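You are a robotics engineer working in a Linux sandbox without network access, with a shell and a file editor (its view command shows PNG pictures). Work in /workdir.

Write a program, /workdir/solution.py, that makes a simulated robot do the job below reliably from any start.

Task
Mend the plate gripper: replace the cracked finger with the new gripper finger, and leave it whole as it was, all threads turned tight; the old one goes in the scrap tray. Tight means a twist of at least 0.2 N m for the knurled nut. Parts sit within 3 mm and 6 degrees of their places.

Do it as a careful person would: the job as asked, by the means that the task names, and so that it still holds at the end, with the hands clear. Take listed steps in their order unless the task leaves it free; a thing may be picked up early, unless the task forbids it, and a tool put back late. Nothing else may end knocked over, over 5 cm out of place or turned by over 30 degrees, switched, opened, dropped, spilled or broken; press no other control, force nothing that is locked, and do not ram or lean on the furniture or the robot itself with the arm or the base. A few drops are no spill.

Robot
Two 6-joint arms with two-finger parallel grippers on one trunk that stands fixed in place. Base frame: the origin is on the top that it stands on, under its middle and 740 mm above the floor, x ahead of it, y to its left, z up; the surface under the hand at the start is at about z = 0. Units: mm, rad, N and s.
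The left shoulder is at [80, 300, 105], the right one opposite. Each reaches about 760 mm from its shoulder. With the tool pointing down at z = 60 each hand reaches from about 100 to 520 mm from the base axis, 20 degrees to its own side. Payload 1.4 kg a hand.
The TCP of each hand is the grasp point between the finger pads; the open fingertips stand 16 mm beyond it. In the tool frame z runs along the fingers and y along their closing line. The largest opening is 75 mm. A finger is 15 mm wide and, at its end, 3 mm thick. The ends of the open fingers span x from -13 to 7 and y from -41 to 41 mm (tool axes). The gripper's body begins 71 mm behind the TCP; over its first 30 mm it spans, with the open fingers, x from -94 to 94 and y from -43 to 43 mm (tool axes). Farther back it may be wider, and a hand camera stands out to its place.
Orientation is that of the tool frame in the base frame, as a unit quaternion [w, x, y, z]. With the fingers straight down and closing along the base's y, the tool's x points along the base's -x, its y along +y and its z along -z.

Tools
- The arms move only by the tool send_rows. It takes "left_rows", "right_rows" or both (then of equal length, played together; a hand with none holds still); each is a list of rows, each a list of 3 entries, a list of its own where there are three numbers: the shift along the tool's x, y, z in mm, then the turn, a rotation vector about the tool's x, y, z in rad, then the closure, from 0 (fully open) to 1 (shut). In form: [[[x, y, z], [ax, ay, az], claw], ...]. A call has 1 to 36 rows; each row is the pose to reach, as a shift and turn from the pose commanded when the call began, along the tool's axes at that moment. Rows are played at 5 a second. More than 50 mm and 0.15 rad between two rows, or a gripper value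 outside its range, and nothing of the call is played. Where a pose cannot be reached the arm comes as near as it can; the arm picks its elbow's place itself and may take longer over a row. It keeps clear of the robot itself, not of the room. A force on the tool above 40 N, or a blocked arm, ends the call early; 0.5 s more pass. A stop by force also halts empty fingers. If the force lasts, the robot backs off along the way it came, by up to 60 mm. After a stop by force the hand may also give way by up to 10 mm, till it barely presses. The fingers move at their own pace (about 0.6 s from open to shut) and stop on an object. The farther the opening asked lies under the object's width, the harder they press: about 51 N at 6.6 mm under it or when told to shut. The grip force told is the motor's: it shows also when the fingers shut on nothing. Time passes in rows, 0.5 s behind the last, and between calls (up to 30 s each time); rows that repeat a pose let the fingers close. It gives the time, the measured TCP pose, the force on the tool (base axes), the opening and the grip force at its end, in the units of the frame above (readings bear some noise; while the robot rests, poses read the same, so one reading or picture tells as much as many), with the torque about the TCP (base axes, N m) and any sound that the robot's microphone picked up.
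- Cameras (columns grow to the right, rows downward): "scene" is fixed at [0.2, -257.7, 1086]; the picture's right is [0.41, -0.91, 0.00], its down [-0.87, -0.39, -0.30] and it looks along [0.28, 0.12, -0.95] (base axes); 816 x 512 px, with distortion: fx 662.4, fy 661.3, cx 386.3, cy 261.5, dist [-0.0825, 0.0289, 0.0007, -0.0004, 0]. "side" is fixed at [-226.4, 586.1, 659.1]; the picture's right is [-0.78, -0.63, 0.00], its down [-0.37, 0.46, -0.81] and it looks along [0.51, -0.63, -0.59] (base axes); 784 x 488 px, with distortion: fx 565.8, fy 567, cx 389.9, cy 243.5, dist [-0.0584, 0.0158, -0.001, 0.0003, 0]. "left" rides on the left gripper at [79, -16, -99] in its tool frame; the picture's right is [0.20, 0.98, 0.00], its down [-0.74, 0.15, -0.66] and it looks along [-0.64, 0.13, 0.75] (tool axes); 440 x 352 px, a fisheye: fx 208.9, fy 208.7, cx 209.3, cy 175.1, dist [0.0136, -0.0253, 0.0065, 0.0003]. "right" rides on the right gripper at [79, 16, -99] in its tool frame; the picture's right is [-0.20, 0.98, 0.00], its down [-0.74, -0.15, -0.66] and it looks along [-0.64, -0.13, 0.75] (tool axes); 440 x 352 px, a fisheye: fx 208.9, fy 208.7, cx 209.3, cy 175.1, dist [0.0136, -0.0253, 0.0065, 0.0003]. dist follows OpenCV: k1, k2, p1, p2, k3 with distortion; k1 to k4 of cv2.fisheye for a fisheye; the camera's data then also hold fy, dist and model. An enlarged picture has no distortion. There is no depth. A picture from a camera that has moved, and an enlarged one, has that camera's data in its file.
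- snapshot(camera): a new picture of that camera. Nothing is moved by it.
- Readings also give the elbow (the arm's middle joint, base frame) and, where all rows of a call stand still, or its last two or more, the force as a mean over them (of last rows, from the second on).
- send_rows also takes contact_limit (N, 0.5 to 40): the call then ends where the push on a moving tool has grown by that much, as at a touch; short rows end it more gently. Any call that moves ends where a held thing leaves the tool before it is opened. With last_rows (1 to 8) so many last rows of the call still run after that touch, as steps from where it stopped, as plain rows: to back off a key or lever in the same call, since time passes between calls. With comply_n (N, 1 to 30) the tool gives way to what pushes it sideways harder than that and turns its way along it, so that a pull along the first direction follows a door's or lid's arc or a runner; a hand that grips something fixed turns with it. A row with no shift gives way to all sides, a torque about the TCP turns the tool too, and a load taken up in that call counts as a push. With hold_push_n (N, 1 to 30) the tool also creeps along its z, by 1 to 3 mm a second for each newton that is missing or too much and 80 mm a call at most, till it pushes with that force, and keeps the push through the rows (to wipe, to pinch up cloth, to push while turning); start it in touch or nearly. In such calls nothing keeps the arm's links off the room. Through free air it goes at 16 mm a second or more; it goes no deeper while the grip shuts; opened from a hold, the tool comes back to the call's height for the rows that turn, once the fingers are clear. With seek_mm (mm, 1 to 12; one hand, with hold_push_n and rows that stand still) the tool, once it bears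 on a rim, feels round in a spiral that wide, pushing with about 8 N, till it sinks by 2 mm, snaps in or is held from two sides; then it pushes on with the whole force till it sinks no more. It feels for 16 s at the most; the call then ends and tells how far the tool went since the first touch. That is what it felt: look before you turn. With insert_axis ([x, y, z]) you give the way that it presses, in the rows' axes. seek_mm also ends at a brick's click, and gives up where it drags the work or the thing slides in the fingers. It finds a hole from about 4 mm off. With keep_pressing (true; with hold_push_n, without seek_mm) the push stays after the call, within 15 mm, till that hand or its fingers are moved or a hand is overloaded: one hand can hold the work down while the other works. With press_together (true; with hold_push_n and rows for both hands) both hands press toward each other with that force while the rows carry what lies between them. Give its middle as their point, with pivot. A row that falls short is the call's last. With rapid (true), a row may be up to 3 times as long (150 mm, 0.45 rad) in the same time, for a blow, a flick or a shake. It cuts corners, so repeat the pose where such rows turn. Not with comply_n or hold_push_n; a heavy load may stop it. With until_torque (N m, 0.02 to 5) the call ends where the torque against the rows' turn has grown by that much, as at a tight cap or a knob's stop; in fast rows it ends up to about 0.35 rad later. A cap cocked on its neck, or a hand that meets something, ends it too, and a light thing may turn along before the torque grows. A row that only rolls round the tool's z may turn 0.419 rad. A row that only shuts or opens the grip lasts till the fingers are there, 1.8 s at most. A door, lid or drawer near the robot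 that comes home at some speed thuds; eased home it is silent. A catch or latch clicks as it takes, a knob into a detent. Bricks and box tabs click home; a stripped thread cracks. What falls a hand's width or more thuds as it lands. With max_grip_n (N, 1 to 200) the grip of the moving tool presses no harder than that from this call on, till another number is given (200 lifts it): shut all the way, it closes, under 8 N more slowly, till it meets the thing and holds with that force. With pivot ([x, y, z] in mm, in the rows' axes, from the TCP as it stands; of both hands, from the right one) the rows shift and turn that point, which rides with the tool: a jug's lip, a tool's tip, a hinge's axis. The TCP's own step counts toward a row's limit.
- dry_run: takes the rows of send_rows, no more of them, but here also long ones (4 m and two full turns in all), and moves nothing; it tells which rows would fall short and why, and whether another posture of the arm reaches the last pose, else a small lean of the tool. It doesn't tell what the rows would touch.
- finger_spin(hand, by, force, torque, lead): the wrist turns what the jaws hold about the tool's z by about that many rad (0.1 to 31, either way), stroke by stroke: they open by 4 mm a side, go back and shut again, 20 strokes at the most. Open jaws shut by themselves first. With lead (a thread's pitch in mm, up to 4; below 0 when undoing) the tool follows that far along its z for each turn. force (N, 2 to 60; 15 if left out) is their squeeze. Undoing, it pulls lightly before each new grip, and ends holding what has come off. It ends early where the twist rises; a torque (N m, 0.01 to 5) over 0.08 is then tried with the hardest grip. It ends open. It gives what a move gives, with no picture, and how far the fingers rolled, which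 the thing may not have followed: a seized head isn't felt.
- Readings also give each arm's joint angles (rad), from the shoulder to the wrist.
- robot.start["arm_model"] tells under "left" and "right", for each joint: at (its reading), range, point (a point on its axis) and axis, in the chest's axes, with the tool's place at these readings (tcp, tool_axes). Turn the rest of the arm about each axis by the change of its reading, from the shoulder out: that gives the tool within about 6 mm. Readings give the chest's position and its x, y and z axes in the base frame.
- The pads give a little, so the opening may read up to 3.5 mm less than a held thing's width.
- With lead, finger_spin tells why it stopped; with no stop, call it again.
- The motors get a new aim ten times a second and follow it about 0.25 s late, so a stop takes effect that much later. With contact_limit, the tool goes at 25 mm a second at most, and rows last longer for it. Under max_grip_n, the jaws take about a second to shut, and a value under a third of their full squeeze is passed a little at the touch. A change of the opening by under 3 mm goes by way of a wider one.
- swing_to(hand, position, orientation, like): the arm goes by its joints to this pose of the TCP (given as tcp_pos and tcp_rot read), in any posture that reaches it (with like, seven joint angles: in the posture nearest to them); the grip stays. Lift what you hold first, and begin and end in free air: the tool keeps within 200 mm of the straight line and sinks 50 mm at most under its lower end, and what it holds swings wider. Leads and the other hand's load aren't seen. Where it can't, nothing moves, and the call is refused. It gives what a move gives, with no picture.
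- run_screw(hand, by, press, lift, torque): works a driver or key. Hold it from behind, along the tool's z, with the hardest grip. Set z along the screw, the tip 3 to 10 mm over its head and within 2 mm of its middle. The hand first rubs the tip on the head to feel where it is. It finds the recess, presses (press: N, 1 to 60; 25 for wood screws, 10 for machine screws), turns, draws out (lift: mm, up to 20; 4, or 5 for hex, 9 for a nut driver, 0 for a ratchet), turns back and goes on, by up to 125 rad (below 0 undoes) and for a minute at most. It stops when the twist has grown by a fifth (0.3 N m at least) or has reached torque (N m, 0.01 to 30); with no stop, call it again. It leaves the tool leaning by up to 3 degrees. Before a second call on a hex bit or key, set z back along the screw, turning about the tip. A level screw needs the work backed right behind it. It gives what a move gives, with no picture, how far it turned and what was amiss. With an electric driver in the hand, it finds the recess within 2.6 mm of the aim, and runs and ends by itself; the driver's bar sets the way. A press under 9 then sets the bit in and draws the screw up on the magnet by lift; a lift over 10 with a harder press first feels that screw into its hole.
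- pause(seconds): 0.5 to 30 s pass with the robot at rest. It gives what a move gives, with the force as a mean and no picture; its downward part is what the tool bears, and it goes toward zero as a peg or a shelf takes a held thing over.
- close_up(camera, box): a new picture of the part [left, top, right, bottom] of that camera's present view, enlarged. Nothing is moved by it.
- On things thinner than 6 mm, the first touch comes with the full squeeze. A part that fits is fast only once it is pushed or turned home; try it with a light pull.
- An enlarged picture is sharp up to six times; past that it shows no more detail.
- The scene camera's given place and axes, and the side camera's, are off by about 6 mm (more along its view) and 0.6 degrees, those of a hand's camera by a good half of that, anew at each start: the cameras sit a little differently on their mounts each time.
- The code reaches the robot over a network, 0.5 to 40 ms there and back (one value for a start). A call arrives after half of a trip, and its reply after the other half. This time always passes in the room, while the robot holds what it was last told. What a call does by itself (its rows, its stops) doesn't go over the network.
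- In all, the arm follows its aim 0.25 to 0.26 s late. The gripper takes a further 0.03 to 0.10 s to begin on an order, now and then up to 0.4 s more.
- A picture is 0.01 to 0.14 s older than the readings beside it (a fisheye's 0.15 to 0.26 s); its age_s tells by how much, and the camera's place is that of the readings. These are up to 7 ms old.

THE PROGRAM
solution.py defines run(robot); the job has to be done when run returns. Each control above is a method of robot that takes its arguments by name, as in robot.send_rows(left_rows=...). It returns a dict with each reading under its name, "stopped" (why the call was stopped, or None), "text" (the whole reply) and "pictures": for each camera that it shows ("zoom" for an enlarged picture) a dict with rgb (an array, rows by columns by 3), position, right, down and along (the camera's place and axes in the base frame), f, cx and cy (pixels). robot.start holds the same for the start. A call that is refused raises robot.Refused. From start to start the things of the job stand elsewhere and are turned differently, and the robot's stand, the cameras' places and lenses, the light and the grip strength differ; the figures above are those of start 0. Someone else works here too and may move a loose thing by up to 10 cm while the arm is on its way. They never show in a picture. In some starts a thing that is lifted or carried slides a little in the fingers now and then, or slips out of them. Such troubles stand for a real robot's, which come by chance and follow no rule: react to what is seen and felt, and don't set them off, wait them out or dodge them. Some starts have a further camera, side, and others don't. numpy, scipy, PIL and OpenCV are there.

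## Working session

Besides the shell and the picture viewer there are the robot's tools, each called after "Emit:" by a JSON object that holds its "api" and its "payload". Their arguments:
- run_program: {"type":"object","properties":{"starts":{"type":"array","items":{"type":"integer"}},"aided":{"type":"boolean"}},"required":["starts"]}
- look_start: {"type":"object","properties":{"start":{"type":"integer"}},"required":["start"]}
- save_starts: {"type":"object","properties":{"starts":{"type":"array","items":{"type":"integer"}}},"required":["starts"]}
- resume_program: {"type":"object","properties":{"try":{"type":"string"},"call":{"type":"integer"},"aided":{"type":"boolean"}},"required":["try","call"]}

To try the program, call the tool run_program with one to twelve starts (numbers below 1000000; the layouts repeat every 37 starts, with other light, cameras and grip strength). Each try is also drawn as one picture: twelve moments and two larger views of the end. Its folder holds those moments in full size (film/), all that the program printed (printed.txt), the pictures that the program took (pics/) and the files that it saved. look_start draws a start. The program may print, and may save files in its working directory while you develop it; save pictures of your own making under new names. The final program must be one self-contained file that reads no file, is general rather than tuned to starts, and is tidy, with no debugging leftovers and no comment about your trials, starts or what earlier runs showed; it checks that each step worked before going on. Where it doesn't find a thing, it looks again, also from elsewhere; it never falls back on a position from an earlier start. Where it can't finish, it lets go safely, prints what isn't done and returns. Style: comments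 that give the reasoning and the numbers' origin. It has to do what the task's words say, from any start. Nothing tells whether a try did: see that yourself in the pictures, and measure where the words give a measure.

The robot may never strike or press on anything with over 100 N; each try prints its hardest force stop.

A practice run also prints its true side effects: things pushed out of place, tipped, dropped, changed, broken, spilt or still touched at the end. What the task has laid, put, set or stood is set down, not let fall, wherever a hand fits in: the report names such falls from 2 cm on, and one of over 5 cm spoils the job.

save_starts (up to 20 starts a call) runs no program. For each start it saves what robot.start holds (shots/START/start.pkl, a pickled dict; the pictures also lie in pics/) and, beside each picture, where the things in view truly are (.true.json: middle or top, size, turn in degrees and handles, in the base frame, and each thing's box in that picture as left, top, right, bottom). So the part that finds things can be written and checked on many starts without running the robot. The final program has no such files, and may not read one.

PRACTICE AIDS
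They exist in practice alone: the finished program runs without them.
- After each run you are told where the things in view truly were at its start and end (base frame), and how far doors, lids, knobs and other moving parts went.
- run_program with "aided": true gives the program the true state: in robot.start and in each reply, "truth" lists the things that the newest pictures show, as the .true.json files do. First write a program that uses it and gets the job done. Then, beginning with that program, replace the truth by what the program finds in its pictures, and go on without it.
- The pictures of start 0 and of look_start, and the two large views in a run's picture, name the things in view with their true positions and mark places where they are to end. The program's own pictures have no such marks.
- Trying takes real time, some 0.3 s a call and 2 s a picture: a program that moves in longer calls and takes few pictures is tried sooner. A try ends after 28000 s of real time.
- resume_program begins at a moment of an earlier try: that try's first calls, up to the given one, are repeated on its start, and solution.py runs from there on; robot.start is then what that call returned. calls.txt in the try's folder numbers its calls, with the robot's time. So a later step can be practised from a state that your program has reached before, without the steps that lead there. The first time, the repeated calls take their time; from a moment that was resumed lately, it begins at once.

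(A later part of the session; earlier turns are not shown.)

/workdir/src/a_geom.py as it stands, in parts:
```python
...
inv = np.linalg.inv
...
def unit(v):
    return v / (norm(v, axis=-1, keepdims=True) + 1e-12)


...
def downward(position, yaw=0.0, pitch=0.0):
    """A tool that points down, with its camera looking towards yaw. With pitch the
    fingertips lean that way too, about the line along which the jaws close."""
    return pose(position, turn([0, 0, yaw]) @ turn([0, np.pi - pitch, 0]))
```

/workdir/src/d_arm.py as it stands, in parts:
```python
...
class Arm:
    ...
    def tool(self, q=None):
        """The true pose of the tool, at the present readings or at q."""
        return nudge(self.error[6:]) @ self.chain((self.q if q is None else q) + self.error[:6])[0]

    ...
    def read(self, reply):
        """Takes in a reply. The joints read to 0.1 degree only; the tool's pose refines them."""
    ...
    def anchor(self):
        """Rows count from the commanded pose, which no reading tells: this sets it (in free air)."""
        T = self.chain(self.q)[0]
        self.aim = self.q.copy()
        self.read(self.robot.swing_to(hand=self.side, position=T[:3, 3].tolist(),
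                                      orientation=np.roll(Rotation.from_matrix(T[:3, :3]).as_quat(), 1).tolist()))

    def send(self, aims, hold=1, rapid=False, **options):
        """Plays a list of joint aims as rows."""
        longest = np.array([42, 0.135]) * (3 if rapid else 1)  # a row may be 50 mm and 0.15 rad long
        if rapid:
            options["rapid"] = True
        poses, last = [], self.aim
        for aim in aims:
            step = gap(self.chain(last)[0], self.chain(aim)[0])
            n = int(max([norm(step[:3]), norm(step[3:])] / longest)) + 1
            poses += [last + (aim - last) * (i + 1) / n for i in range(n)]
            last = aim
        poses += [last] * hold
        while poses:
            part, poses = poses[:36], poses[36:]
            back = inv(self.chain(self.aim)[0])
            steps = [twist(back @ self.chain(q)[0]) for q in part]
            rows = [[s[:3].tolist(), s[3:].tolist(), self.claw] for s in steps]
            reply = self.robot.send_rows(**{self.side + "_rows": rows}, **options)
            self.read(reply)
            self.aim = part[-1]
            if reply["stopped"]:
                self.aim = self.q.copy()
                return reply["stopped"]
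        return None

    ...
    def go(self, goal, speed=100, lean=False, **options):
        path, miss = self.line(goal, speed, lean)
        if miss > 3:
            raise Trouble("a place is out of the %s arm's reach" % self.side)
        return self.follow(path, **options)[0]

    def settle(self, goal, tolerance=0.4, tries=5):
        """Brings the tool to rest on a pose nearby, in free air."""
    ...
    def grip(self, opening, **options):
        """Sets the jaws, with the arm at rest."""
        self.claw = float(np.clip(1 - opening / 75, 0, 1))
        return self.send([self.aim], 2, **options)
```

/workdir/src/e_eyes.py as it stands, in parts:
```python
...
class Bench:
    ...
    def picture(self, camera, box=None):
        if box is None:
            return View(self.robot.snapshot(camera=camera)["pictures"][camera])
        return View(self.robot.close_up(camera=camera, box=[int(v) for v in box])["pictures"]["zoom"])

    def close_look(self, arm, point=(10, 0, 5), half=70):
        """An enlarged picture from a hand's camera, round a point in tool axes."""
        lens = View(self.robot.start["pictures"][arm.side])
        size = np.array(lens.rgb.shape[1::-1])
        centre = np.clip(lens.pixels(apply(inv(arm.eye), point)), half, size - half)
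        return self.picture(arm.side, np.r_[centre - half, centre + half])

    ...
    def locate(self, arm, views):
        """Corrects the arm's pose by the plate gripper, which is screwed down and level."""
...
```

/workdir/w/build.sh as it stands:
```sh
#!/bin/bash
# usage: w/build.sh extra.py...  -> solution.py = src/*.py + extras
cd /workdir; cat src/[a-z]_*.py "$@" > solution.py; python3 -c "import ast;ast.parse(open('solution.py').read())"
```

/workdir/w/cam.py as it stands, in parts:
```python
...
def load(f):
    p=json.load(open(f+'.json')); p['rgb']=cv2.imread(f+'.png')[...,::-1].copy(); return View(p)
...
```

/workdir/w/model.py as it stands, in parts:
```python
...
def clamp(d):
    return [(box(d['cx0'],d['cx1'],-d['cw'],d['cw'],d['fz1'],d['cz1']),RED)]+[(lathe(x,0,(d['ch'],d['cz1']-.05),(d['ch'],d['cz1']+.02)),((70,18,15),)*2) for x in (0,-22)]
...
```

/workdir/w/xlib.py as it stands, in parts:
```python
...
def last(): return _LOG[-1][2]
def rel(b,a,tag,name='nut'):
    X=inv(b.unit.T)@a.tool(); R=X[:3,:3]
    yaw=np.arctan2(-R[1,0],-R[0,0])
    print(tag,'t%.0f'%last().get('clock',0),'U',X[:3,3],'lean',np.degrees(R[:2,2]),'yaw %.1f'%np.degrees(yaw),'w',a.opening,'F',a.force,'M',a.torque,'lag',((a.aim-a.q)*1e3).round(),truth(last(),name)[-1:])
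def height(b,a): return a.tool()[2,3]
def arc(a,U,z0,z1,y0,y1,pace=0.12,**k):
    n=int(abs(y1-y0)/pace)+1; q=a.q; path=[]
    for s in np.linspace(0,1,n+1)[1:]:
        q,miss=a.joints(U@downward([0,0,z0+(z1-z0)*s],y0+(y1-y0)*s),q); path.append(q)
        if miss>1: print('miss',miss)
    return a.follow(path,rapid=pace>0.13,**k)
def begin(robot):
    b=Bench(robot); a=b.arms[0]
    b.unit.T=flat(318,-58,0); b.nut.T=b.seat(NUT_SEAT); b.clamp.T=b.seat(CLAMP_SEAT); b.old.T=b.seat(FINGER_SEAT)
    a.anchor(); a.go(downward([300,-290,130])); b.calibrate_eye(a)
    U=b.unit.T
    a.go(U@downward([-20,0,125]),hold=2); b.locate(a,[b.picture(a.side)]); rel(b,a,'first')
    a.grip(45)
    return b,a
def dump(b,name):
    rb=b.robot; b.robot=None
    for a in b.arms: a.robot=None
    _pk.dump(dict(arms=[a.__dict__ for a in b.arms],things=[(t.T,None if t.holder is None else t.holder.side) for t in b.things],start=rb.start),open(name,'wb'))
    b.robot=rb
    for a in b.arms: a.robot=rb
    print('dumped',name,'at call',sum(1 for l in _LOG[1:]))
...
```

Emit:
{"api": "run_program", "payload": {"starts": [0], "aided": true}}

```text
start 0: the program ran to its end; ended at 139 s after 67 calls; force stops 0; side effects: pg nut1 is still touched; picture: runs/012_start0/film.png
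truly, at the start (base frame, mm): gripper finger middle [257.0, 58.0, 42.0], turned 90.0 degrees; finger clamp middle [307.0, 58.0, 52.0], turned -90.0 degrees; gripper finger middle [261.0, -190.0, 23.0], turned -122.0 degrees; finger clamp middle [307.0, -58.0, 52.0], turned -90.0 degrees; knurled nut middle [318.0, 58.0, 65.0], turned -90.0 degrees; knurled nut middle [318.0, -58.0, 65.0], turned -90.0 degrees; cracked finger middle [257.0, -58.0, 42.0], turned -90.0 degrees; scrap top [319.0, 237.0, 4.0], turned -120.0 degrees; scrap tray middle [319.0, 237.0, 15.0], turned -120.0 degrees; leaflet middle [559.0, -326.0, 133.0], turned -80.0 degrees; spares rest middle [262.0, -191.0, 9.0], turned -122.0 degrees
truly, at the end (base frame, mm): gripper finger middle [257.0, 58.0, 42.0], turned 90.0 degrees; finger clamp middle [307.0, 58.0, 52.0], turned -90.0 degrees; gripper finger middle [261.0, -190.0, 23.0], turned -122.0 degrees; finger clamp middle [307.0, -58.0, 52.0], turned -91.0 degrees; knurled nut middle [318.0, 58.0, 65.0], turned -90.0 degrees; knurled nut middle [316.0, -48.0, 96.0], turned -173.0 degrees; cracked finger middle [257.0, -58.0, 42.0], turned -90.0 degrees; scrap top [319.0, 237.0, 4.0], turned -120.0 degrees; scrap tray middle [319.0, 237.0, 15.0], turned -120.0 degrees; spares rest middle [262.0, -191.0, 9.0], turned -122.0 degrees; leaflet middle [559.0, -326.0, 133.0], turned -80.0 degrees
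3.5 w 25.8 F [ 2.6  3.8 -0.5] M [ 0.3  -1.09 -0.04] lag [   1. -107.  110.  -97.  -48. -165.] [([318.0, -58.0, 71.0], 173.0, 0)]
back t120 U [-0.56  2.44 81.68] lean [-2.49 -2.06] yaw -62.6 w 42.0 F [6.4 4.2 2.7] M [-0.05  0.09  0.04] lag [-15. -61.  69. -87. -19. -88.] [([318.0, -58.0, 71.0], 173.0, 0)]
grip t122 U [-0.82  2.37 81.4 ] lean [-2.51 -1.94] yaw -63.4 w 25.9 F [6.6 4.7 2.3] M [-0.07 -0.02  0.08] lag [ -15.  -57.   62.  -83.  -17. -102.] [([318.0, -58.0, 71.0], 173.0, 0)]
turn t125 U [ 0.8  -2.17 83.35] lean [-2.03 -3.33] yaw 124.4 w 25.9 F [6.1 4.8 1.6] M [-0.07 -0.12 -0.05] lag [  10. -104.  112.  -98.  -26. -140.] [([318.0, -58.0, 72.0], 1.0, 6)]
   [58 send_rows t=126.2] None ["right hand out of reach, approached as far as the arm can: row 1 (row 1: the arm can't take that pose from this posture; short by 0.0 mm and 0.052 rad)"]
back t130 U [-2.19  3.44 81.99] lean [-3.22 -3.64] yaw -64.8 w 42.1 F [5.9 4.5 2.7] M [0.02 0.14 0.07] lag [ -28.  -77.   92. -121.  -32. -141.] [([318.0, -58.0, 71.0], 3.0, 0)]
grip t131 U [-0.81  3.87 81.57] lean [-2.99 -3.52] yaw -65.8 w 25.4 F [5.2 3.9 2.1] M [-0.03  0.07  0.08] lag [ -27.  -75.   88. -114.  -33. -157.] [([318.0, -58.0, 72.0], 3.0, 3)]
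turn t134 U [-2.91  0.4  88.77] lean [-2.56 -4.42] yaw 122.4 w 25.4 F [3.8 5.8 4.4] M [ 0.   -0.12 -0.07] lag [  -3. -127.  161. -144.  -31. -189.] [([313.0, -53.0, 78.0], -169.0, 7)]
pull t136 U [-0.71  0.02 89.43] lean [-2.96 -4.84] yaw 123.1 w 25.4 F [5.5 7.5 3.2] M [-0.15 -0.03 -0.05] lag [ -11. -141.  163. -142.  -30. -173.] [([314.0, -52.0, 78.0], -168.0, 8)]
lift t138 U [  0.67   2.07 105.34] lean [-2.63 -4.37] yaw 123.1 w 25.4 F [4.9 6.6 2.6] M [-0.13  0.04 -0.1 ] lag [ -11. -143.  167. -134.  -29. -172.] [([316.0, -50.0, 94.0], -168.0, 7)]
   [64 send_rows t=138.7] None ['right hand out of reach, approached as far as the arm can: row 1 (row 1: joint 4 at its end (1 is at the shoulder); short by 2.0 mm and 0.07 rad)']
lift t139 U [  0.19   2.91 106.88] lean [-2.98 -5.09] yaw 118.5 w 25.4 F [-6.5 -8.3 -4. ] M [ 0.08 -0.05  0.08] lag [-209.  -47.   36. -112.  -33. 1875.] [([316.0, -48.0, 96.0], -173.0, 8)]
   fit005 n=3722 share 0.62 cnt 533 d [-2.6 -5.5  0.8] [ 0.   0.7 -0.6]
lift t0 U [  1.59   7.92 105.98] lean [-2.37 -5.01] yaw 119.0 w 25.4 F [-6.5 -8.3 -4. ] M [ 0.08 -0.05  0.08] lag [-209.  -47.   36. -112.  -33. 1875.] [([316.0, -48.0, 96.0], -173.0, 8)]
[([318.0, 58.0, 65.0], -90.0, 0), ([316.0, -48.0, 96.0], -173.0, 8)]
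dumped state1.pkl at call 67
```

```bash
cd /workdir; cut -c1-200 runs/012_start0/printed.txt | head -60
```

```text
   fit001 n=1216 share 0.98 cnt 131 d [ 2.8 -2.3 -2.4] [ 0.5  0.  -0.2]
   fit002 n=3722 share 0.81 cnt 723 d [ -5.  -12.5   1.2] [-2.2  2.3 -4.5]
first t0 U [-22.33   7.59 123.57] lean [1.68 2.65] yaw 4.4 w 74.9 F [-6.4 -6.3 -3.6] M [ 0.02 -0.09  0.06] lag [  6.  21. -24.  15.  -3.  13.] [([318.0, -58.0, 65.0], -90.0, 0)]
   fit003 n=3722 share 0.84 cnt 481 d [ 4.5  1.1 -0.2] [ 0.2 -0.5 -0.3]
hover t0 U [-3.15 -0.38 99.35] lean [-0.56 -0.28] yaw -57.1 w 44.9 F [6.6 5.2 1.9] M [-0.14  0.06  0.04] lag [ -6. -26.  16. -15. -15.  12.] [([318.0, -58.0, 65.0], -90.0, 0)]
   fit004 n=3722 share 0.80 cnt 415 d [ 0.6 -0.7 -0.6] [-0.4 -0.2  0.2]
down t0 U [-0.33  0.77 75.6 ] lean [-0.38 -0.16] yaw -57.5 w 44.9 F [0.  0.  3.4] M [0.03 0.15 0.03] lag [ -9.  12.  23. -23.  12.  10.] [([318.0, -58.0, 65.0], -90.0, 0)]
grip t15 U [-0.4   0.58 74.94] lean [-0.37 -0.21] yaw -57.5 w 25.9 F [1.  1.6 6.1] M [-0.01 -0.25  0.05] lag [ -9.  11.  20. -21.  11.  10.] [([318.0, -58.0, 65.0], -90.0, 0)]
turn t19 U [ 0.42 -2.1  76.65] lean [ 0.31 -0.67] yaw 129.9 w 25.9 F [2.2 4.7 0.5] M [ 0.42 -0.65 -0.12] lag [  6. -29.   8.  -6.   4. -46.] [([318.0, -58.0, 66.0], 97.0, 0)]
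   [13 send_rows t=20.2] None ["right hand out of reach, approached as far as the arm can: row 1 (row 1: the arm can't take that pose from this posture; short by 0.0 mm and 0.052 rad)"]
back t24 U [-1.26  0.29 75.99] lean [-1.65 -0.78] yaw -59.4 w 41.9 F [6.2 5.1 1.4] M [-0.07  0.04  0.06] lag [ -6. -41.  38. -51.  -9. -22.] [([318.0, -58.0, 66.0], 97.0, 0)]
grip t25 U [-0.45  0.73 75.64] lean [-1.34 -0.54] yaw -60.5 w 25.6 F [6.5 4.9 1.8] M [-0.14 -0.04  0.11] lag [ -6. -35.  29. -41.  -9. -41.] [([318.0, -58.0, 66.0], 97.0, 0)]
turn t28 U [ 0.14 -1.94 76.85] lean [-0.42 -2.03] yaw 126.6 w 25.6 F [ 1.3  3.3 -0.6] M [ 0.71 -0.99 -0.07] lag [   4.  -63.   51.  -42.   -1. -106.] [([318.0, -58.0, 66.0], -74.0, 0)]
back t33 U [-1.72  1.56 76.64] lean [-1.67 -0.81] yaw -59.4 w 41.5 F [5.9 4.4 1.5] M [-0.09  0.09  0.06] lag [-10. -42.  41. -53. -10. -27.] [([318.0, -58.0, 66.0], -74.0, 0)]
grip t34 U [-1.2   1.84 76.48] lean [-1.56 -0.74] yaw -60.2 w 25.5 F [4.6 4.4 2.3] M [-0.01 -0.15  0.02] lag [-10. -40.  38. -49. -10. -41.] [([318.0, -58.0, 66.0], -74.0, 0)]
turn t38 U [ 0.91 -3.   77.82] lean [-0.44 -2.52] yaw 126.8 w 25.6 F [2.7 4.4 0.1] M [ 0.36 -0.89 -0.11] lag [   5.  -67.   58.  -51.   -7. -102.] [([318.0, -58.0, 67.0], 112.0, 0)]
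   [21 send_rows t=39.3] None ["right hand out of reach, approached as far as the arm can: row 1 (row 1: the arm can't take that pose from this posture; short by 0.0 mm and 0.07 rad)"]
back t43 U [-0.76  1.77 78.46] lean [-2.31 -2.13] yaw -62.6 w 42.1 F [4.9 3.9 1.5] M [-0.01  0.1   0.05] lag [-16. -56.  68. -88. -21. -88.] [([318.0, -58.0, 67.0], 111.0, 0)]
grip t44 U [-0.7   1.79 78.41] lean [-2.25 -2.02] yaw -63.4 w 25.9 F [4.6 5.5 1.9] M [-0.05 -0.17  0.04] lag [ -15.  -52.   62.  -84.  -21. -102.] [([318.0, -58.0, 67.0], 111.0, 0)]
turn t48 U [-0.11 -2.4  79.5 ] lean [-1.11 -3.6 ] yaw 123.0 w 25.9 F [1.9 4.1 0.2] M [ 0.4  -1.25 -0.05] lag [   2.  -98.  103.  -88.  -41. -173.] [([318.0, -58.0, 68.0], -63.0, 0)]
back t52 U [-1.65  1.84 78.24] lean [-2.27 -2.03] yaw -62.3 w 42.1 F [5.3 4.5 2. ] M [-0.08  0.04  0.05] lag [-17. -53.  60. -82. -20. -85.] [([318.0, -58.0, 68.0], -62.0, 0)]
grip t54 U [-0.97  2.18 78.05] lean [-2.17 -2.06] yaw -63.3 w 25.9 F [ 2.2  2.9 -0.4] M [ 0.12 -0.31  0.08] lag [ -17.  -52.   59.  -80.  -22. -102.] [([318.0, -58.0, 68.0], -62.0, 0)]
turn t57 U [ 0.01 -2.64 78.89] lean [-1.41 -3.63] yaw 123.1 w 25.9 F [0.7 1.8 0. ] M [ 0.63 -1.18 -0.08] lag [   4. -101.  104.  -89.  -38. -168.] [([318.0, -58.0, 68.0], 126.0, 0)]
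back t62 U [-2.11  2.03 76.77] lean [-2.41 -2.16] yaw -62.4 w 42.2 F [5.7 5.2 1.3] M [-0.04  0.08  0.07] lag [-18. -56.  56. -78. -21. -88.] [([318.0, -58.0, 68.0], 127.0, 0)]
grip t63 U [-1.08  2.34 76.68] lean [-2.34 -2.09] yaw -63.4 w 25.8 F [6.  6.  1.6] M [-0.1   0.09  0.08] lag [ -17.  -56.   55.  -76.  -21. -104.] [([318.0, -58.0, 68.0], 127.0, 0)]
turn t66 U [ 0.22 -2.72 78.78] lean [-1.39 -3.77] yaw 123.3 w 25.4 F [2.6 1.6 0.1] M [ 0.64 -1.08 -0.07] lag [   4. -103.  104.  -88.  -39. -166.] [([318.0, -58.0, 69.0], -44.0, 0)]
back t71 U [-0.88  2.19 78.35] lean [-2.31 -2.12] yaw -62.5 w 41.7 F [5.7 6.3 2.5] M [-0.07  0.07  0.08] lag [-17. -58.  63. -81. -21. -87.] [([318.0, -58.0, 69.0], -44.0, 0)]
grip t72 U [-0.75  2.23 78.37] lean [-2.14 -1.98] yaw -63.4 w 25.7 F [4.5 4.4 1.3] M [-0.08 -0.06  0.12] lag [ -17.  -52.   55.  -76.  -21. -104.] [([318.0, -58.0, 69.0], -44.0, 0)]
turn t76 U [ 0.37 -3.02 80.61] lean [-1.16 -3.84] yaw 123.5 w 25.6 F [ 0.9  2.5 -0.1] M [ 0.28 -1.12 -0.08] lag [   3. -100.  103.  -90.  -43. -163.] [([318.0, -58.0, 69.0], 141.0, 0)]
back t81 U [-1.65  1.47 77.44] lean [-2.58 -2.24] yaw -62.5 w 41.7 F [5.8 5.5 1.7] M [-0.06  0.06  0.05] lag [-16. -59.  59. -81. -20. -87.] [([318.0, -58.0, 69.0], 141.0, 0)]
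grip t82 U [-0.95  1.89 77.13] lean [-2.48 -2.18] yaw -63.3 w 26.1 F [4.2 4.4 0.3] M [ 0.33 -0.61  0.02] lag [ -16.  -58.   57.  -77.  -20. -101.] [([318.0, -58.0, 69.0], 141.0, 0)]
turn t85 U [ 0.24 -2.84 80.03] lean [-1.19 -3.86] yaw 123.4 w 25.9 F [ 1.4  4.5 -0.1] M [ 0.39 -1.18 -0.07] lag [   3. -101.  101.  -86.  -43. -165.] [([318.0, -58.0, 70.0], -33.0, 0)]
pull t87 U [ 1.82 -4.03 80.3 ] lean [-1.93 -4.22] yaw 124.2 w 26.5 F [ 4.8  6.4 -1.5] M [ 0.01 -0.58 -0.04] lag [  -2. -114.  100.  -86.  -38. -144.] [([318.0, -58.0, 70.0], -32.0, 0)]
back t92 U [-0.49  1.76 79.12] lean [-2.22 -2.03] yaw -62.6 w 42.0 F [6.4 5.1 1.4] M [-0.04  0.08  0.08] lag [-15. -56.  59. -77. -21. -89.] [([318.0, -58.0, 70.0], -32.0, 0)]
grip t93 U [-0.56  1.72 79.23] lean [-2.31 -2.08] yaw -63.4 w 25.9 F [5.9 4.6 1.7] M [-0.06 -0.01  0.07] lag [ -15.  -55.   58.  -79.  -21. -102.] [([318.0, -58.0, 70.0], -32.0, 0)]
turn t96 U [-0.09 -2.42 80.77] lean [-1.12 -3.5 ] yaw 123.3 w 26.1 F [1.7 2.5 0.3] M [ 0.54 -1.09 -0.08] lag [   3.  -96.   96.  -81.  -40. -166.] [([318.0, -58.0, 70.0], 158.0, 0)]
back t101 U [-0.67  1.42 79.91] lean [-2.37 -2.16] yaw -62.6 w 42.0 F [5.2 5.  2.1] M [0.01 0.08 0.06] lag [-14. -58.  63. -82. -21. -87.] [([318.0, -58.0, 70.0], 158.0, 0)]
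grip t103 U [-0.49  1.45 79.96] lean [-2.39 -2.15] yaw -63.4 w 25.7 F [4.8 4.6 1.3] M [ 0.11 -0.25  0.03] lag [ -14.  -56.   61.  -82.  -21. -102.] [([318.0, -58.0, 70.0], 158.0, 0)]
turn t106 U [ 0.06 -2.41 81.29] lean [-1.43 -3.37] yaw 123.6 w 25.5 F [ 3.   3.3 -0.9] M [ 0.5  -1.05 -0.09] lag [   5.  -98.   99.  -84.  -34. -158.] [([318.0, -58.0, 71.0], -12.0, 0)]
back t111 U [-1.13  2.37 79.99] lean [-2.4  -1.96] yaw -62.3 w 41.3 F [6.3 4.5 2.4] M [-0.08  0.08  0.06] lag [-16. -58.  61. -79. -18. -83.] [([318.0, -58.0, 71.0], -11.0, 0)]
grip t112 U [-0.89  2.47 80.07] lean [-2.34 -1.93] yaw -63.3 w 25.8 F [6.  5.4 2.2] M [-0.07 -0.05  0.12] lag [ -16.  -55.   57.  -77.  -18. -102.] [([318.0, -58.0, 71.0], -12.0, 0)]
turn t115 U [ 0.35 -3.05 82.36] lean [-1.21 -4.32] yaw 123.5 w 25.8 F [ 2.6  3.8 -0.5] M [ 0.3  -1.09 -0.04] lag [   1. -107.  110.  -97.  -48. -165.] [([318.0, -58.0, 71.0], 173.0, 0)]
back t120 U [-0.56  2.44 81.68] lean [-2.49 -2.06] yaw -62.6 w 42.0 F [6.4 4.2 2.7] M [-0.05  0.09  0.04] lag [-15. -61.  69. -87. -19. -88.] [([318.0, -58.0, 71.0], 173.0, 0)]
grip t122 U [-0.82  2.37 81.4 ] lean [-2.51 -1.94] yaw -63.4 w 25.9 F [6.6 4.7 2.3] M [-0.07 -0.02  0.08] lag [ -15.  -57.   62.  -83.  -17. -102.] [([318.0, -58.0, 71.0], 173.0, 0)]
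turn t125 U [ 0.8  -2.17 83.35] lean [-2.03 -3.33] yaw 124.4 w 25.9 F [6.1 4.8 1.6] M [-0.07 -0.12 -0.05] lag [  10. -104.  112.  -98.  -26. -140.] [([318.0, -58.0, 72.0], 1.0, 6)]
   [58 send_rows t=126.2] None ["right hand out of reach, approached as far as the arm can: row 1 (row 1: the arm can't take that pose from this posture; short by 0.0 mm and 0.052 rad)"]
back t130 U [-2.19  3.44 81.99] lean [-3.22 -3.64] yaw -64.8 w 42.1 F [5.9 4.5 2.7] M [0.02 0.14 0.07] lag [ -28.  -77.   92. -121.  -32. -141.] [([318.0, -58.0, 71.0], 3.0, 0)]
grip t131 U [-0.81  3.87 81.57] lean [-2.99 -3.52] yaw -65.8 w 25.4 F [5.2 3.9 2.1] M [-0.03  0.07  0.08] lag [ -27.  -75.   88. -114.  -33. -157.] [([318.0, -58.0, 72.0], 3.0, 3)]
turn t134 U [-2.91  0.4  88.77] lean [-2.56 -4.42] yaw 122.4 w 25.4 F [3.8 5.8 4.4] M [ 0.   -0.12 -0.07] lag [  -3. -127.  161. -144.  -31. -189.] [([313.0, -53.0, 78.0], -169.0, 7)]
pull t136 U [-0.71  0.02 89.43] lean [-2.96 -4.84] yaw 123.1 w 25.4 F [5.5 7.5 3.2] M [-0.15 -0.03 -0.05] lag [ -11. -141.  163. -142.  -30. -173.] [([314.0, -52.0, 78.0], -168.0, 8)]
lift t138 U [  0.67   2.07 105.34] lean [-2.63 -4.37] yaw 123.1 w 25.4 F [4.9 6.6 2.6] M [-0.13  0.04 -0.1 ] lag [ -11. -143.  167. -134.  -29. -172.] [([316.0, -50.0, 94.0], -168.0, 7)]
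   [64 send_rows t=138.7] None ['right hand out of reach, approached as far as the arm can: row 1 (row 1: joint 4 at its end (1 is at the shoulder); short by 2.0 mm and 0.07 rad)']
lift t139 U [  0.19   2.91 106.88] lean [-2.98 -5.09] yaw 118.5 w 25.4 F [-6.5 -8.3 -4. ] M [ 0.08 -0.05  0.08] lag [-209.  -47.   36. -112.  -33. 1875.] [([316.0, -48.0, 96.0], -173.0, 8)]
   fit005 n=3722 share 0.62 cnt 533 d [-2.6 -5.5  0.8] [ 0.   0.7 -0.6]
lift t0 U [  1.59   7.92 105.98] lean [-2.37 -5.01] yaw 119.0 w 25.4 F [-6.5 -8.3 -4. ] M [ 0.08 -0.05  0.08] lag [-209.  -47.   36. -112.  -33. 1875.] [([316.0, -48.0, 96.0], -173.0, 8)]
[([318.0, 58.0, 65.0], -90.0, 0), ([316.0, -48.0, 96.0], -173.0, 8)]
dumped state1.pkl at call 67
```

```bash
cd /workdir && python3 - <<'E'
import pickle,numpy as np
np.set_printoptions(precision=3,suppress=True,linewidth=200)
L=pickle.load(open('runs/012_start0/log.pkl','rb'))
print(L[0][2]['arm_model']['right']['range'])
for i,(n,k,r) in list(enumerate(L))[10:23]+list(enumerate(L))[56:66]:
    if n=='send_rows':
        rows=k['right_rows']
        print(i,len(rows),k.get('rapid'),r['clock'],r['right_joint angles'],'first',np.array(rows[0][0]),np.array(rows[0][1]),[l for l in r['text'].split('\n') if 'reach' in l or 'longer' in l])
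E
python3 - <<'E'
import pickle,numpy as np
L=pickle.load(open('/workdir/runs/012_start0/log.pkl','rb'))
print(L[12][2]['text']); print(np.round([r[0]+r[1] for r in L[12][1]['right_rows']],3))
E
```

```text
[[-2.58309, 3.01942], [-1.53589, 2.05949], [0.0, 0.0], [0.03491, 3.05433], [-1.53589, 1.53589], [0.03491, 3.10669], [-2.05949, 2.05949]]
11 3 None 15.4 [0.611, 0.346, 0.0, 1.62, 1.23, 1.581, 1.695] first [0. 0. 0.] [-0. -0. -0.] []
12 14 True 18.8 [0.853, 0.374, 0.0, 1.576, 1.243, 1.593, -1.332] first [ 4.549  0.275 -7.412] [ 0.001 -0.006 -0.039] []
13 3 None 20.2 [0.853, 0.375, 0.0, 1.576, 1.246, 1.593, -1.337] first [0. 0. 0.] [-0.  0.  0.] ["right hand out of reach, approached as far as the arm can: row 1 (row 1: the arm can't take that pose from this posture; short by 0.0 mm and 0.052 rad)"]
14 14 True 23.6 [0.609, 0.358, 0.0, 1.6, 1.262, 1.576, 1.726] first [0.715 1.771 9.907] [-0.048 -0.01   0.067] []
15 3 None 24.9 [0.609, 0.353, 0.0, 1.609, 1.251, 1.576, 1.745] first [-0.  0. -0.] [ 0. -0. -0.] []
16 14 True 28.3 [0.855, 0.408, 0.0, 1.531, 1.281, 1.599, -1.272] first [-0.119 -0.04   6.784] [ 0.055 -0.034  0.016] []
17 3 None 29.7 [0.855, 0.405, 0.0, 1.532, 1.283, 1.599, -1.318] first [ 0. -0.  0.] [ 0. -0.  0.] []
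18 14 True 33.0 [0.613, 0.36, 0.0, 1.595, 1.265, 1.576, 1.731] first [-0.881 -6.21   9.756] [-0.042 -0.004  0.083] []
19 3 None 34.4 [0.613, 0.358, 0.0, 1.599, 1.262, 1.576, 1.745] first [-0.  0.  0.] [-0.  0.  0.] []
20 14 True 37.8 [0.855, 0.412, 0.0, 1.522, 1.292, 1.604, -1.276] first [-1.996  7.562  6.562] [ 0.032 -0.031  0.024] []
21 3 None 39.3 [0.855, 0.412, 0.0, 1.524, 1.293, 1.606, -1.279] first [-0.  0.  0.] [ 0. -0.  0.] ["right hand out of reach, approached as far as the arm can: row 1 (row 1: the arm can't take that pose from this posture; short by 0.0 mm and 0.07 rad)"]
22 14 True 42.7 [0.618, 0.374, 0.0, 1.567, 1.302, 1.588, 1.792] first [ 0.166 -4.727 10.004] [-0.048  0.005  0.122] []
56 3 None 121.5 [0.618, 0.372, 0.0, 1.559, 1.314, 1.583, 1.806] first [ 0. -0.  0.] [-0. -0.  0.] []
57 14 True 124.9 [0.85, 0.447, 0.0, 1.452, 1.356, 1.592, -1.239] first [3.27  7.443 5.129] [ 0.061 -0.013  0.08 ] []
58 3 None 126.2 [0.846, 0.449, 0.0, 1.45, 1.361, 1.595, -1.246] first [-0.  0.  0.] [-0.  0.  0.] ["right hand out of reach, approached as far as the arm can: row 1 (row 1: the arm can't take that pose from this posture; short by 0.0 mm and 0.052 rad)"]
59 14 True 129.6 [0.63, 0.391, 0.0, 1.527, 1.353, 1.599, 1.845] first [7.804 1.653 1.437] [-0.066  0.031  0.166] []
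60 3 None 130.9 [0.63, 0.389, 0.0, 1.531, 1.347, 1.6, 1.861] first [ 0. -0.  0.] [-0. -0.  0.] []
61 15 True 134.5 [0.862, 0.469, 0.0, 1.401, 1.405, 1.597, -1.189] first [ 4.61   8.459 -8.454] [ 0.04  -0.028  0.122] []
62 5 None 136.1 [0.857, 0.482, 0.0, 1.382, 1.422, 1.597, -1.206] first [ 0.973  0.74  -1.733] [-0.041  0.018  0.089] []
63 6 None 137.8 [0.859, 0.48, 0.0, 1.319, 1.477, 1.595, -1.206] first [-0.314  0.064  0.348] [-0.046  0.019  0.077] []
64 11 True 138.7 [0.859, 0.51, 0.0, 1.272, 1.506, 1.599, -1.124] first [-1.797 -0.776  0.7  ] [-0.08   0.039  0.181] ['right hand out of reach, approached as far as the arm can: row 1 (row 1: joint 4 at its end (1 is at the shoulder); short by 2.0 mm and 0.07 rad)']
clock: 18.8
left_tcp_pos: [398.2, 292.9, 113.8]
left_tcp_rot: [-0.004, -0.002, 1.0, -0.007]
left_contact_force: [-0.7, 0.2, 0.3]
left_torque: [0.0, 0.01, 0.0]
left_gripper_width: 75.1
left_grip_force: 0.0
left_joint angles: [0.012, 0.438, 0.0, 1.335, 1.377, 1.557, 0.016]
left_elbow: [189.6, 298.5, 343.9]
right_tcp_pos: [320.7, -71.6, 77.3]
right_tcp_rot: [0.028, 0.888, -0.46, 0.005]
right_contact_force: [2.2, 4.7, 0.5]
right_torque: [0.42, -0.65, -0.12]
right_gripper_width: 25.9
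right_grip_force: 50.8
right_joint angles: [0.853, 0.374, 0.0, 1.576, 1.243, 1.593, -1.332]
right_elbow: [137.6, -212.0, 350.9]
right joints allow a turn about the tool's z of: [3.665, -0.524]
chest position: [0.1, -0.0, 104.8]
chest axes: [[1.0, 0.0, 0.0], [0.0, 1.0, 0.0], [0.0, 0.0, 1.0]]
[[ 4.5490e+00  2.7500e-01 -7.4120e+00  1.0000e-03 -6.0000e-03 -3.9000e-02]
 [ 4.3920e+00 -1.9500e-01 -1.2346e+01 -6.0000e-03 -7.0000e-03 -3.1700e-01]
 [ 4.9330e+00 -6.3900e-01 -1.2783e+01 -5.0000e-03 -8.0000e-03 -5.9200e-01]
 [ 5.3200e+00 -1.1990e+00 -1.3233e+01 -4.0000e-03 -1.0000e-02 -8.6700e-01]
 [ 5.5230e+00 -1.8270e+00 -1.3674e+01 -3.0000e-03 -1.2000e-02 -1.1420e+00]
 [ 5.5320e+00 -2.4690e+00 -1.4088e+01 -1.0000e-03 -1.5000e-02 -1.4160e+00]
 [ 5.3470e+00 -3.0660e+00 -1.4461e+01  1.0000e-03 -1.8000e-02 -1.6910e+00]
 [ 4.5600e+00 -4.7930e+00 -2.0026e+01 -2.7000e-02 -4.7000e-02 -1.9650e+00]
 [ 4.0030e+00 -5.2180e+00 -2.0220e+01 -2.2000e-02 -5.4000e-02 -2.2400e+00]
 [ 3.3190e+00 -5.5190e+00 -2.0309e+01 -1.5000e-02 -6.1000e-02 -2.5150e+00]
 [ 2.5560e+00 -5.6750e+00 -2.0287e+01 -7.0000e-03 -6.8000e-02 -2.7900e+00]
 [ 1.7690e+00 -5.6760e+00 -2.0153e+01  3.0000e-03 -7.5000e-02 -3.0650e+00]
 [ 1.0160e+00 -5.5250e+00 -1.9908e+01 -1.3000e-02  7.2000e-02  2.9420e+00]
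 [ 1.0160e+00 -5.5250e+00 -1.9908e+01 -1.3000e-02  7.2000e-02  2.9420e+00]]
```

```bash
cd /workdir && cat > w/x6.py <<'E'
def run(robot):
    b,a=begin(robot); U=b.unit.T
    z=100
    for tag,y0,y1,pace in (('A',-.5,2.3,.12),('B',-.5,2.3,.3),('C',-1,2.3,.3),('D',-1.3,1.9,.3),('E',-1.0,2.3,.12),('F',-.2,2.6,.12)):
        a.anchor()
        arc(a,U,z,z,np.arctan2(*(-(inv(U)@a.tool())[1::-1,0])),y0,.12); rel(b,a,tag+' back')
        a.grip(30)
        arc(a,U,z,z,y0,y1,pace); rel(b,a,tag+' turn')
        print(robot.dry_run(right_rows=[[[0,0,0],[0,0,0],.5]])['text'])
        a.grip(45); rel(b,a,tag+' open')
E
w/build.sh w/xlib.py w/x6.py w/devhook.py
```

```text
(no output)
```

Emit:
{"api": "run_program", "payload": {"starts": [0], "aided": true}}

```text
start 0: the program ran to its end; ended at 90 s after 42 calls; force stops 0; side effects: none; picture: runs/013_start0/film.png
truly, at the start (base frame, mm): gripper finger middle [257.0, 58.0, 42.0], turned 90.0 degrees; finger clamp middle [307.0, 58.0, 52.0], turned -90.0 degrees; gripper finger middle [261.0, -190.0, 23.0], turned -122.0 degrees; finger clamp middle [307.0, -58.0, 52.0], turned -90.0 degrees; knurled nut middle [318.0, 58.0, 65.0], turned -90.0 degrees; knurled nut middle [318.0, -58.0, 65.0], turned -90.0 degrees; cracked finger middle [257.0, -58.0, 42.0], turned -90.0 degrees; scrap top [319.0, 237.0, 4.0], turned -120.0 degrees; scrap tray middle [319.0, 237.0, 15.0], turned -120.0 degrees; leaflet middle [559.0, -326.0, 133.0], turned -80.0 degrees; spares rest middle [262.0, -191.0, 9.0], turned -122.0 degrees
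truly, at the end (base frame, mm): gripper finger middle [257.0, 58.0, 42.0], turned 90.0 degrees; finger clamp middle [307.0, 58.0, 52.0], turned -90.0 degrees; gripper finger middle [261.0, -190.0, 23.0], turned -122.0 degrees; finger clamp middle [307.0, -58.0, 52.0], turned -90.0 degrees; knurled nut middle [318.0, 58.0, 65.0], turned -90.0 degrees; knurled nut middle [318.0, -58.0, 65.0], turned -90.0 degrees; cracked finger middle [257.0, -58.0, 42.0], turned -90.0 degrees; scrap top [319.0, 237.0, 4.0], turned -120.0 degrees; scrap tray middle [319.0, 237.0, 15.0], turned -120.0 degrees; spares rest middle [262.0, -191.0, 9.0], turned -122.0 degrees; leaflet middle [559.0, -326.0, 133.0], turned -80.0 degrees
] lag [  7. -23.  17. -17. -12. -28.] [([318.0, -58.0, 65.0], -90.0, 0)]
every row is in reach
B open t32 U [-0.51  0.07 98.73] lean [-0.37  0.02] yaw 132.0 w 44.9 F [5.  4.  1.4] M [-0.12 -0.03 -0.06] lag [  7. -23.  12. -14. -10.  -9.] [([318.0, -58.0, 65.0], -90.0, 0)]
C back t39 U [ 1.28  0.18 99.2 ] lean [ 0.03 -0.17] yaw -56.8 w 44.9 F [6.8 4.4 2.2] M [0.03 0.1  0.09] lag [ -5. -28.  20. -15.  13.  24.] [([318.0, -58.0, 65.0], -90.0, 0)]
C turn t44 U [-0.52 -0.13 99.77] lean [-0.19  0.06] yaw 131.0 w 30.0 F [5.6 5.7 2.5] M [-0.11  0.01 -0.07] lag [  7. -23.  15. -15. -12. -25.] [([318.0, -58.0, 65.0], -90.0, 0)]
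every row is in reach
C open t45 U [-0.68  1.16 99.3 ] lean [-0.1   0.06] yaw 131.8 w 45.2 F [4.8 6.3 2.3] M [-0.14  0.02  0.  ] lag [  3. -23.  13. -12. -13. -14.] [([318.0, -58.0, 65.0], -90.0, 0)]
D back t53 U [ 1.   -0.03 99.98] lean [-0.08 -0.07] yaw -74.2 w 45.2 F [6.8 2.9 1.2] M [-0.04  0.09  0.05] lag [  8. -26.  20. -17.   0.  20.] [([318.0, -58.0, 65.0], -90.0, 0)]
D turn t58 U [ -1.22   0.58 100.23] lean [-0.18  0.1 ] yaw 107.7 w 30.2 F [6.4 5.7 1.9] M [-0.11  0.   -0.05] lag [  5. -23.  18. -17. -11. -35.] [([318.0, -58.0, 65.0], -90.0, 0)]
every row is in reach
D open t59 U [ -0.14   0.88 100.29] lean [-0.12  0.13] yaw 108.8 w 45.6 F [7.2 6.  2.4] M [-0.09  0.01 -0.08] lag [  6. -23.  18. -16. -12. -14.] [([318.0, -58.0, 65.0], -90.0, 0)]
E back t66 U [-0.77  0.62 99.83] lean [-0.24  0.05] yaw -57.0 w 45.6 F [5.8 5.7 2.6] M [-0.09  0.04  0.03] lag [ -7. -24.  15. -17. -12.  19.] [([318.0, -58.0, 65.0], -90.0, 0)]
E turn t74 U [ 0.44 -0.67 99.94] lean [ 0.11 -0.16] yaw 131.4 w 30.2 F [6.  4.4 1.7] M [ 0.03  0.13 -0.08] lag [  7. -22.  14. -15.  13. -20.] [([318.0, -58.0, 65.0], -90.0, 0)]
every row is in reach
E open t75 U [ 0.76 -0.47 99.92] lean [ 0.1  -0.17] yaw 132.1 w 44.8 F [5.7 4.3 2.5] M [-0.02  0.15 -0.09] lag [  7. -22.  13. -15.  13.  -7.] [([318.0, -58.0, 65.0], -90.0, 0)]
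F back t81 U [-0.09  1.23 98.83] lean [-0.32 -0.03] yaw -11.1 w 44.8 F [7.6 5.8 2.6] M [-0.11  0.03  0.1 ] lag [ -8. -30.  20. -17. -12.  19.] [([318.0, -58.0, 65.0], -90.0, 0)]
F turn t88 U [ 1.95 -1.45 99.38] lean [ 0.14 -0.13] yaw 148.3 w 30.0 F [5.8 6.2 2.6] M [-0.04  0.11 -0.07] lag [ -1. -24.  13. -12.  13. -19.] [([318.0, -58.0, 65.0], -90.0, 0)]
every row is in reach
F open t90 U [ 2.27 -1.25 99.33] lean [ 0.15 -0.13] yaw 148.7 w 44.8 F [4.  5.3 2.2] M [-0.01  0.13 -0.07] lag [ -0. -24.  14. -12.  13. -12.] [([318.0, -58.0, 65.0], -90.0, 0)]
```

```bash
cd /workdir && head -c 2500 runs/013_start0/printed.txt
```

```text
   fit001 n=1216 share 0.99 cnt 132 d [ 2.8 -2.3 -2.4] [ 0.5  0.  -0.2]
   fit002 n=3722 share 0.80 cnt 712 d [ -5.  -12.6   1.3] [-2.2  2.3 -4.5]
first t0 U [-22.51   7.28 123.24] lean [1.84 2.25] yaw 4.5 w 74.9 F [-6.5 -6.5 -3.7] M [ 0.01 -0.1   0.06] lag [  4.  19. -22.  12.  -9.  13.] [([318.0, -58.0, 65.0], -90.0, 0)]
A back t11 U [ 0.14 -0.32 99.33] lean [ 0.03 -0.22] yaw -28.3 w 45.0 F [6.8 5.3 2.7] M [0.   0.1  0.06] lag [ -7. -24.  14. -15.  13.  19.] [([318.0, -58.0, 65.0], -90.0, 0)]
A turn t18 U [-0.68 -0.32 97.79] lean [-0.45 -0.1 ] yaw 131.3 w 30.0 F [6.7 5.6 2.3] M [-0.11  0.02 -0.1 ] lag [  8. -26.  12. -14. -10. -20.] [([318.0, -58.0, 65.0], -90.0, 0)]
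every row is in reach
A open t20 U [-1.01  0.21 98.23] lean [-0.33  0.08] yaw 131.9 w 45.0 F [4.  3.1 1. ] M [-0.04  0.01 -0.09] lag [  6. -21.   7. -11. -10. -11.] [([318.0, -58.0, 65.0], -90.0, 0)]
B back t26 U [-0.15 -0.83 97.6 ] lean [-0.13 -0.32] yaw -28.2 w 45.0 F [6.5 5.9 2.3] M [0.   0.12 0.08] lag [ -6. -25.   9. -11.  13.  21.] [([318.0, -58.0, 65.0], -90.0, 0)]
B turn t30 U [ -0.4   -0.23 100.12] lean [-0.2   0.08] yaw 130.8 w 30.0 F [5.3 5.8 2.1] M [-0.11  0.04 -0.09] lag [  7. -23.  17. -17. -12. -28.] [([318.0, -58.0, 65.0], -90.0, 0)]
every row is in reach
B open t32 U [-0.51  0.07 98.73] lean [-0.37  0.02] yaw 132.0 w 44.9 F [5.  4.  1.4] M [-0.12 -0.03 -0.06] lag [  7. -23.  12. -14. -10.  -9.] [([318.0, -58.0, 65.0], -90.0, 0)]
C back t39 U [ 1.28  0.18 99.2 ] lean [ 0.03 -0.17] yaw -56.8 w 44.9 F [6.8 4.4 2.2] M [0.03 0.1  0.09] lag [ -5. -28.  20. -15.  13.  24.] [([318.0, -58.0, 65.0], -90.0, 0)]
C turn t44 U [-0.52 -0.13 99.77] lean [-0.19  0.06] yaw 131.0 w 30.0 F [5.6 5.7 2.5] M [-0.11  0.01 -0.07] lag [  7. -23.  15. -15. -12. -25.] [([318.0, -58.0, 65.0], -90.0, 0)]
every row is in reach
C open t45 U [-0.68  1.16 99.3 ] lean [-0.1   0.06] yaw 131.8 w 45.2 F [4.8 6.3 2.3] M [-0.14  0.02  0.  ] lag [  3. -23.  13. -12. -13. -14.] [([318.0, -58.0, 65.0], -90.0, 0)]
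D back t53 U [ 1.   -0.03 99.98] lean [-0.08 -0.07] yaw -74.2 w 45.2 F [6.8 2.9 1.2] M [-0.04  0.09  0.05] lag [  8. -26.  20. -17.   0.  20.] [([318.0, -58.0, 65.0], -90.0, 0)]
D turn t58 U [ -1.22   0.58 100.23] lean [-0.18  0.1 ] yaw 107.7 w 30.2 F [6.4 5.7 1.9] M [-0.11  0.   -0.05] lag [  5. -23.  18. -17. -11. -35.] [([318.0, -58.0, 65.0], -90.0, 0)]
every row is in reach
D open t59 U [ -0.14   0.88 100.29] lean [-0.12  0.13] yaw 108.8 w 45.6 F [7.2 6.  2.4] M [-0.09  0.01 -0.08] lag [  6. -23.  18. -1
```

```bash
cd /workdir && python3 - <<'E'
s=open('src/d_arm.py').read()
s=s.replace('''            if reply["stopped"]:
                self.aim = self.q.copy()
                return reply["stopped"]
''','''            if reply["stopped"] or "out of reach" in reply["text"]:
                self.anchor()
                return reply["stopped"] or "out of reach"
''')
open('src/d_arm.py','w').write(s)
E
cat >> w/xlib.py <<'E'
def yaw_of(b,a):
    X=inv(b.unit.T)@a.tool(); return np.arctan2(-X[1,0],-X[0,0])
def tr(name): return [(t['centre'],t['yaw'],t['tilt']) for t in last().get('truth',[]) if name in t['name']]
def unscrew(b,a):
    U=b.unit.T
    y0,y1=-1.0,2.3
    a.go(U@downward([0,0,100],y0),hold=2); b.locate(a,[b.picture(a.side)]); rel(b,a,'hover')
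    z=75.5
    a.go(U@downward([0,0,z],y0),40); b.locate(a,[b.picture(a.side)]); rel(b,a,'down')
    for i in range(30):
        a.grip(0); h=height(b,a)
        arc(a,U,z+4,z+4.5,y0,y1,0.125); rel(b,a,'turn %.1f'%(height(b,a)-h)); z+=(y1-y0)/2/np.pi
        if height(b,a)-h>3:
            a.go(U@downward([0,0,z+9],y1),40); rel(b,a,'pull')
            if height(b,a)-h>6: break
        a.grip(42)
        arc(a,U,z,z,y1,y0,0.3)
    a.go(U@downward([0,0,z+18],y1),40); rel(b,a,'lift')
    arc(a,U,z+18,z+18,y1,0,0.125,hold=2); rel(b,a,'lift')
    return z
E
cat > w/x7.py <<'E'
def run(robot):
    b,a=begin(robot); U=b.unit.T
    z=unscrew(b,a)
    b.nut.T=None; b.locate(a,[b.picture(a.side),b.close_look(a)]); rel(b,a,'lift')
    dump(b,'state1.pkl')
    a.go(U@downward([82,-75,100])); a.go(U@downward([82,-75,30]),hold=2); b.locate(a,[b.picture(a.side)]); b.close_look(a); rel(b,a,'over table')
    a.go(U@downward([82,-75,15]),20); rel(b,a,'down'); a.grip(45); rel(b,a,'open')
    a.go(U@downward([82,-75,100])); a.go(U@downward([-11,0,90]),hold=2); b.locate(a,[b.picture(a.side),b.close_look(a,(0,0,30),50)]); rel(b,a,'over clamp','clamp')
    a.go(U@downward([-11,0,63.5]),40); a.settle(U@downward([-11,0,63.5]),.8); b.locate(a,[b.picture(a.side)]); rel(b,a,'at clamp','clamp')
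    a.grip(0); rel(b,a,'grip','clamp'); b.close_look(a,(0,0,10),50)
    a.go(U@downward([-11,0,90]),30,hold=2); rel(b,a,'lift','clamp'); b.clamp.T=None; b.locate(a,[b.picture(a.side),b.close_look(a,(0,0,20),60)])
    dump(b,'state2.pkl')
    a.go(U@downward([10,-75,90])); a.go(U@downward([10,-75,30]),hold=2); b.locate(a,[b.picture(a.side)]); rel(b,a,'over table','clamp')
    a.go(U@downward([10,-75,13]),20); rel(b,a,'down','clamp'); a.grip(45); rel(b,a,'open','clamp')
    a.go(U@downward([10,-75,90])); a.go(U@downward([-20,0,85]),hold=2); b.locate(a,[b.picture(a.side),b.close_look(a,(0,0,30),50)]); rel(b,a,'over finger','cracked')
    a.go(U@downward([-20,0,52.5]),40); a.settle(U@downward([-20,0,52.5]),.8); b.locate(a,[b.picture(a.side)]); rel(b,a,'at finger','cracked')
    a.grip(0); rel(b,a,'grip','cracked'); b.close_look(a,(0,0,10),50)
    a.go(U@downward([-20,0,95]),30,hold=2); rel(b,a,'lift','cracked'); b.old.T=None; b.locate(a,[b.picture(a.side),b.close_look(a,(0,0,20),60)])
    robot.close_up(camera='side',box=[350,190,450,265])
    dump(b,'state3.pkl')
E
w/build.sh w/xlib.py w/x7.py w/devhook.py
```

```text
(no output)
```

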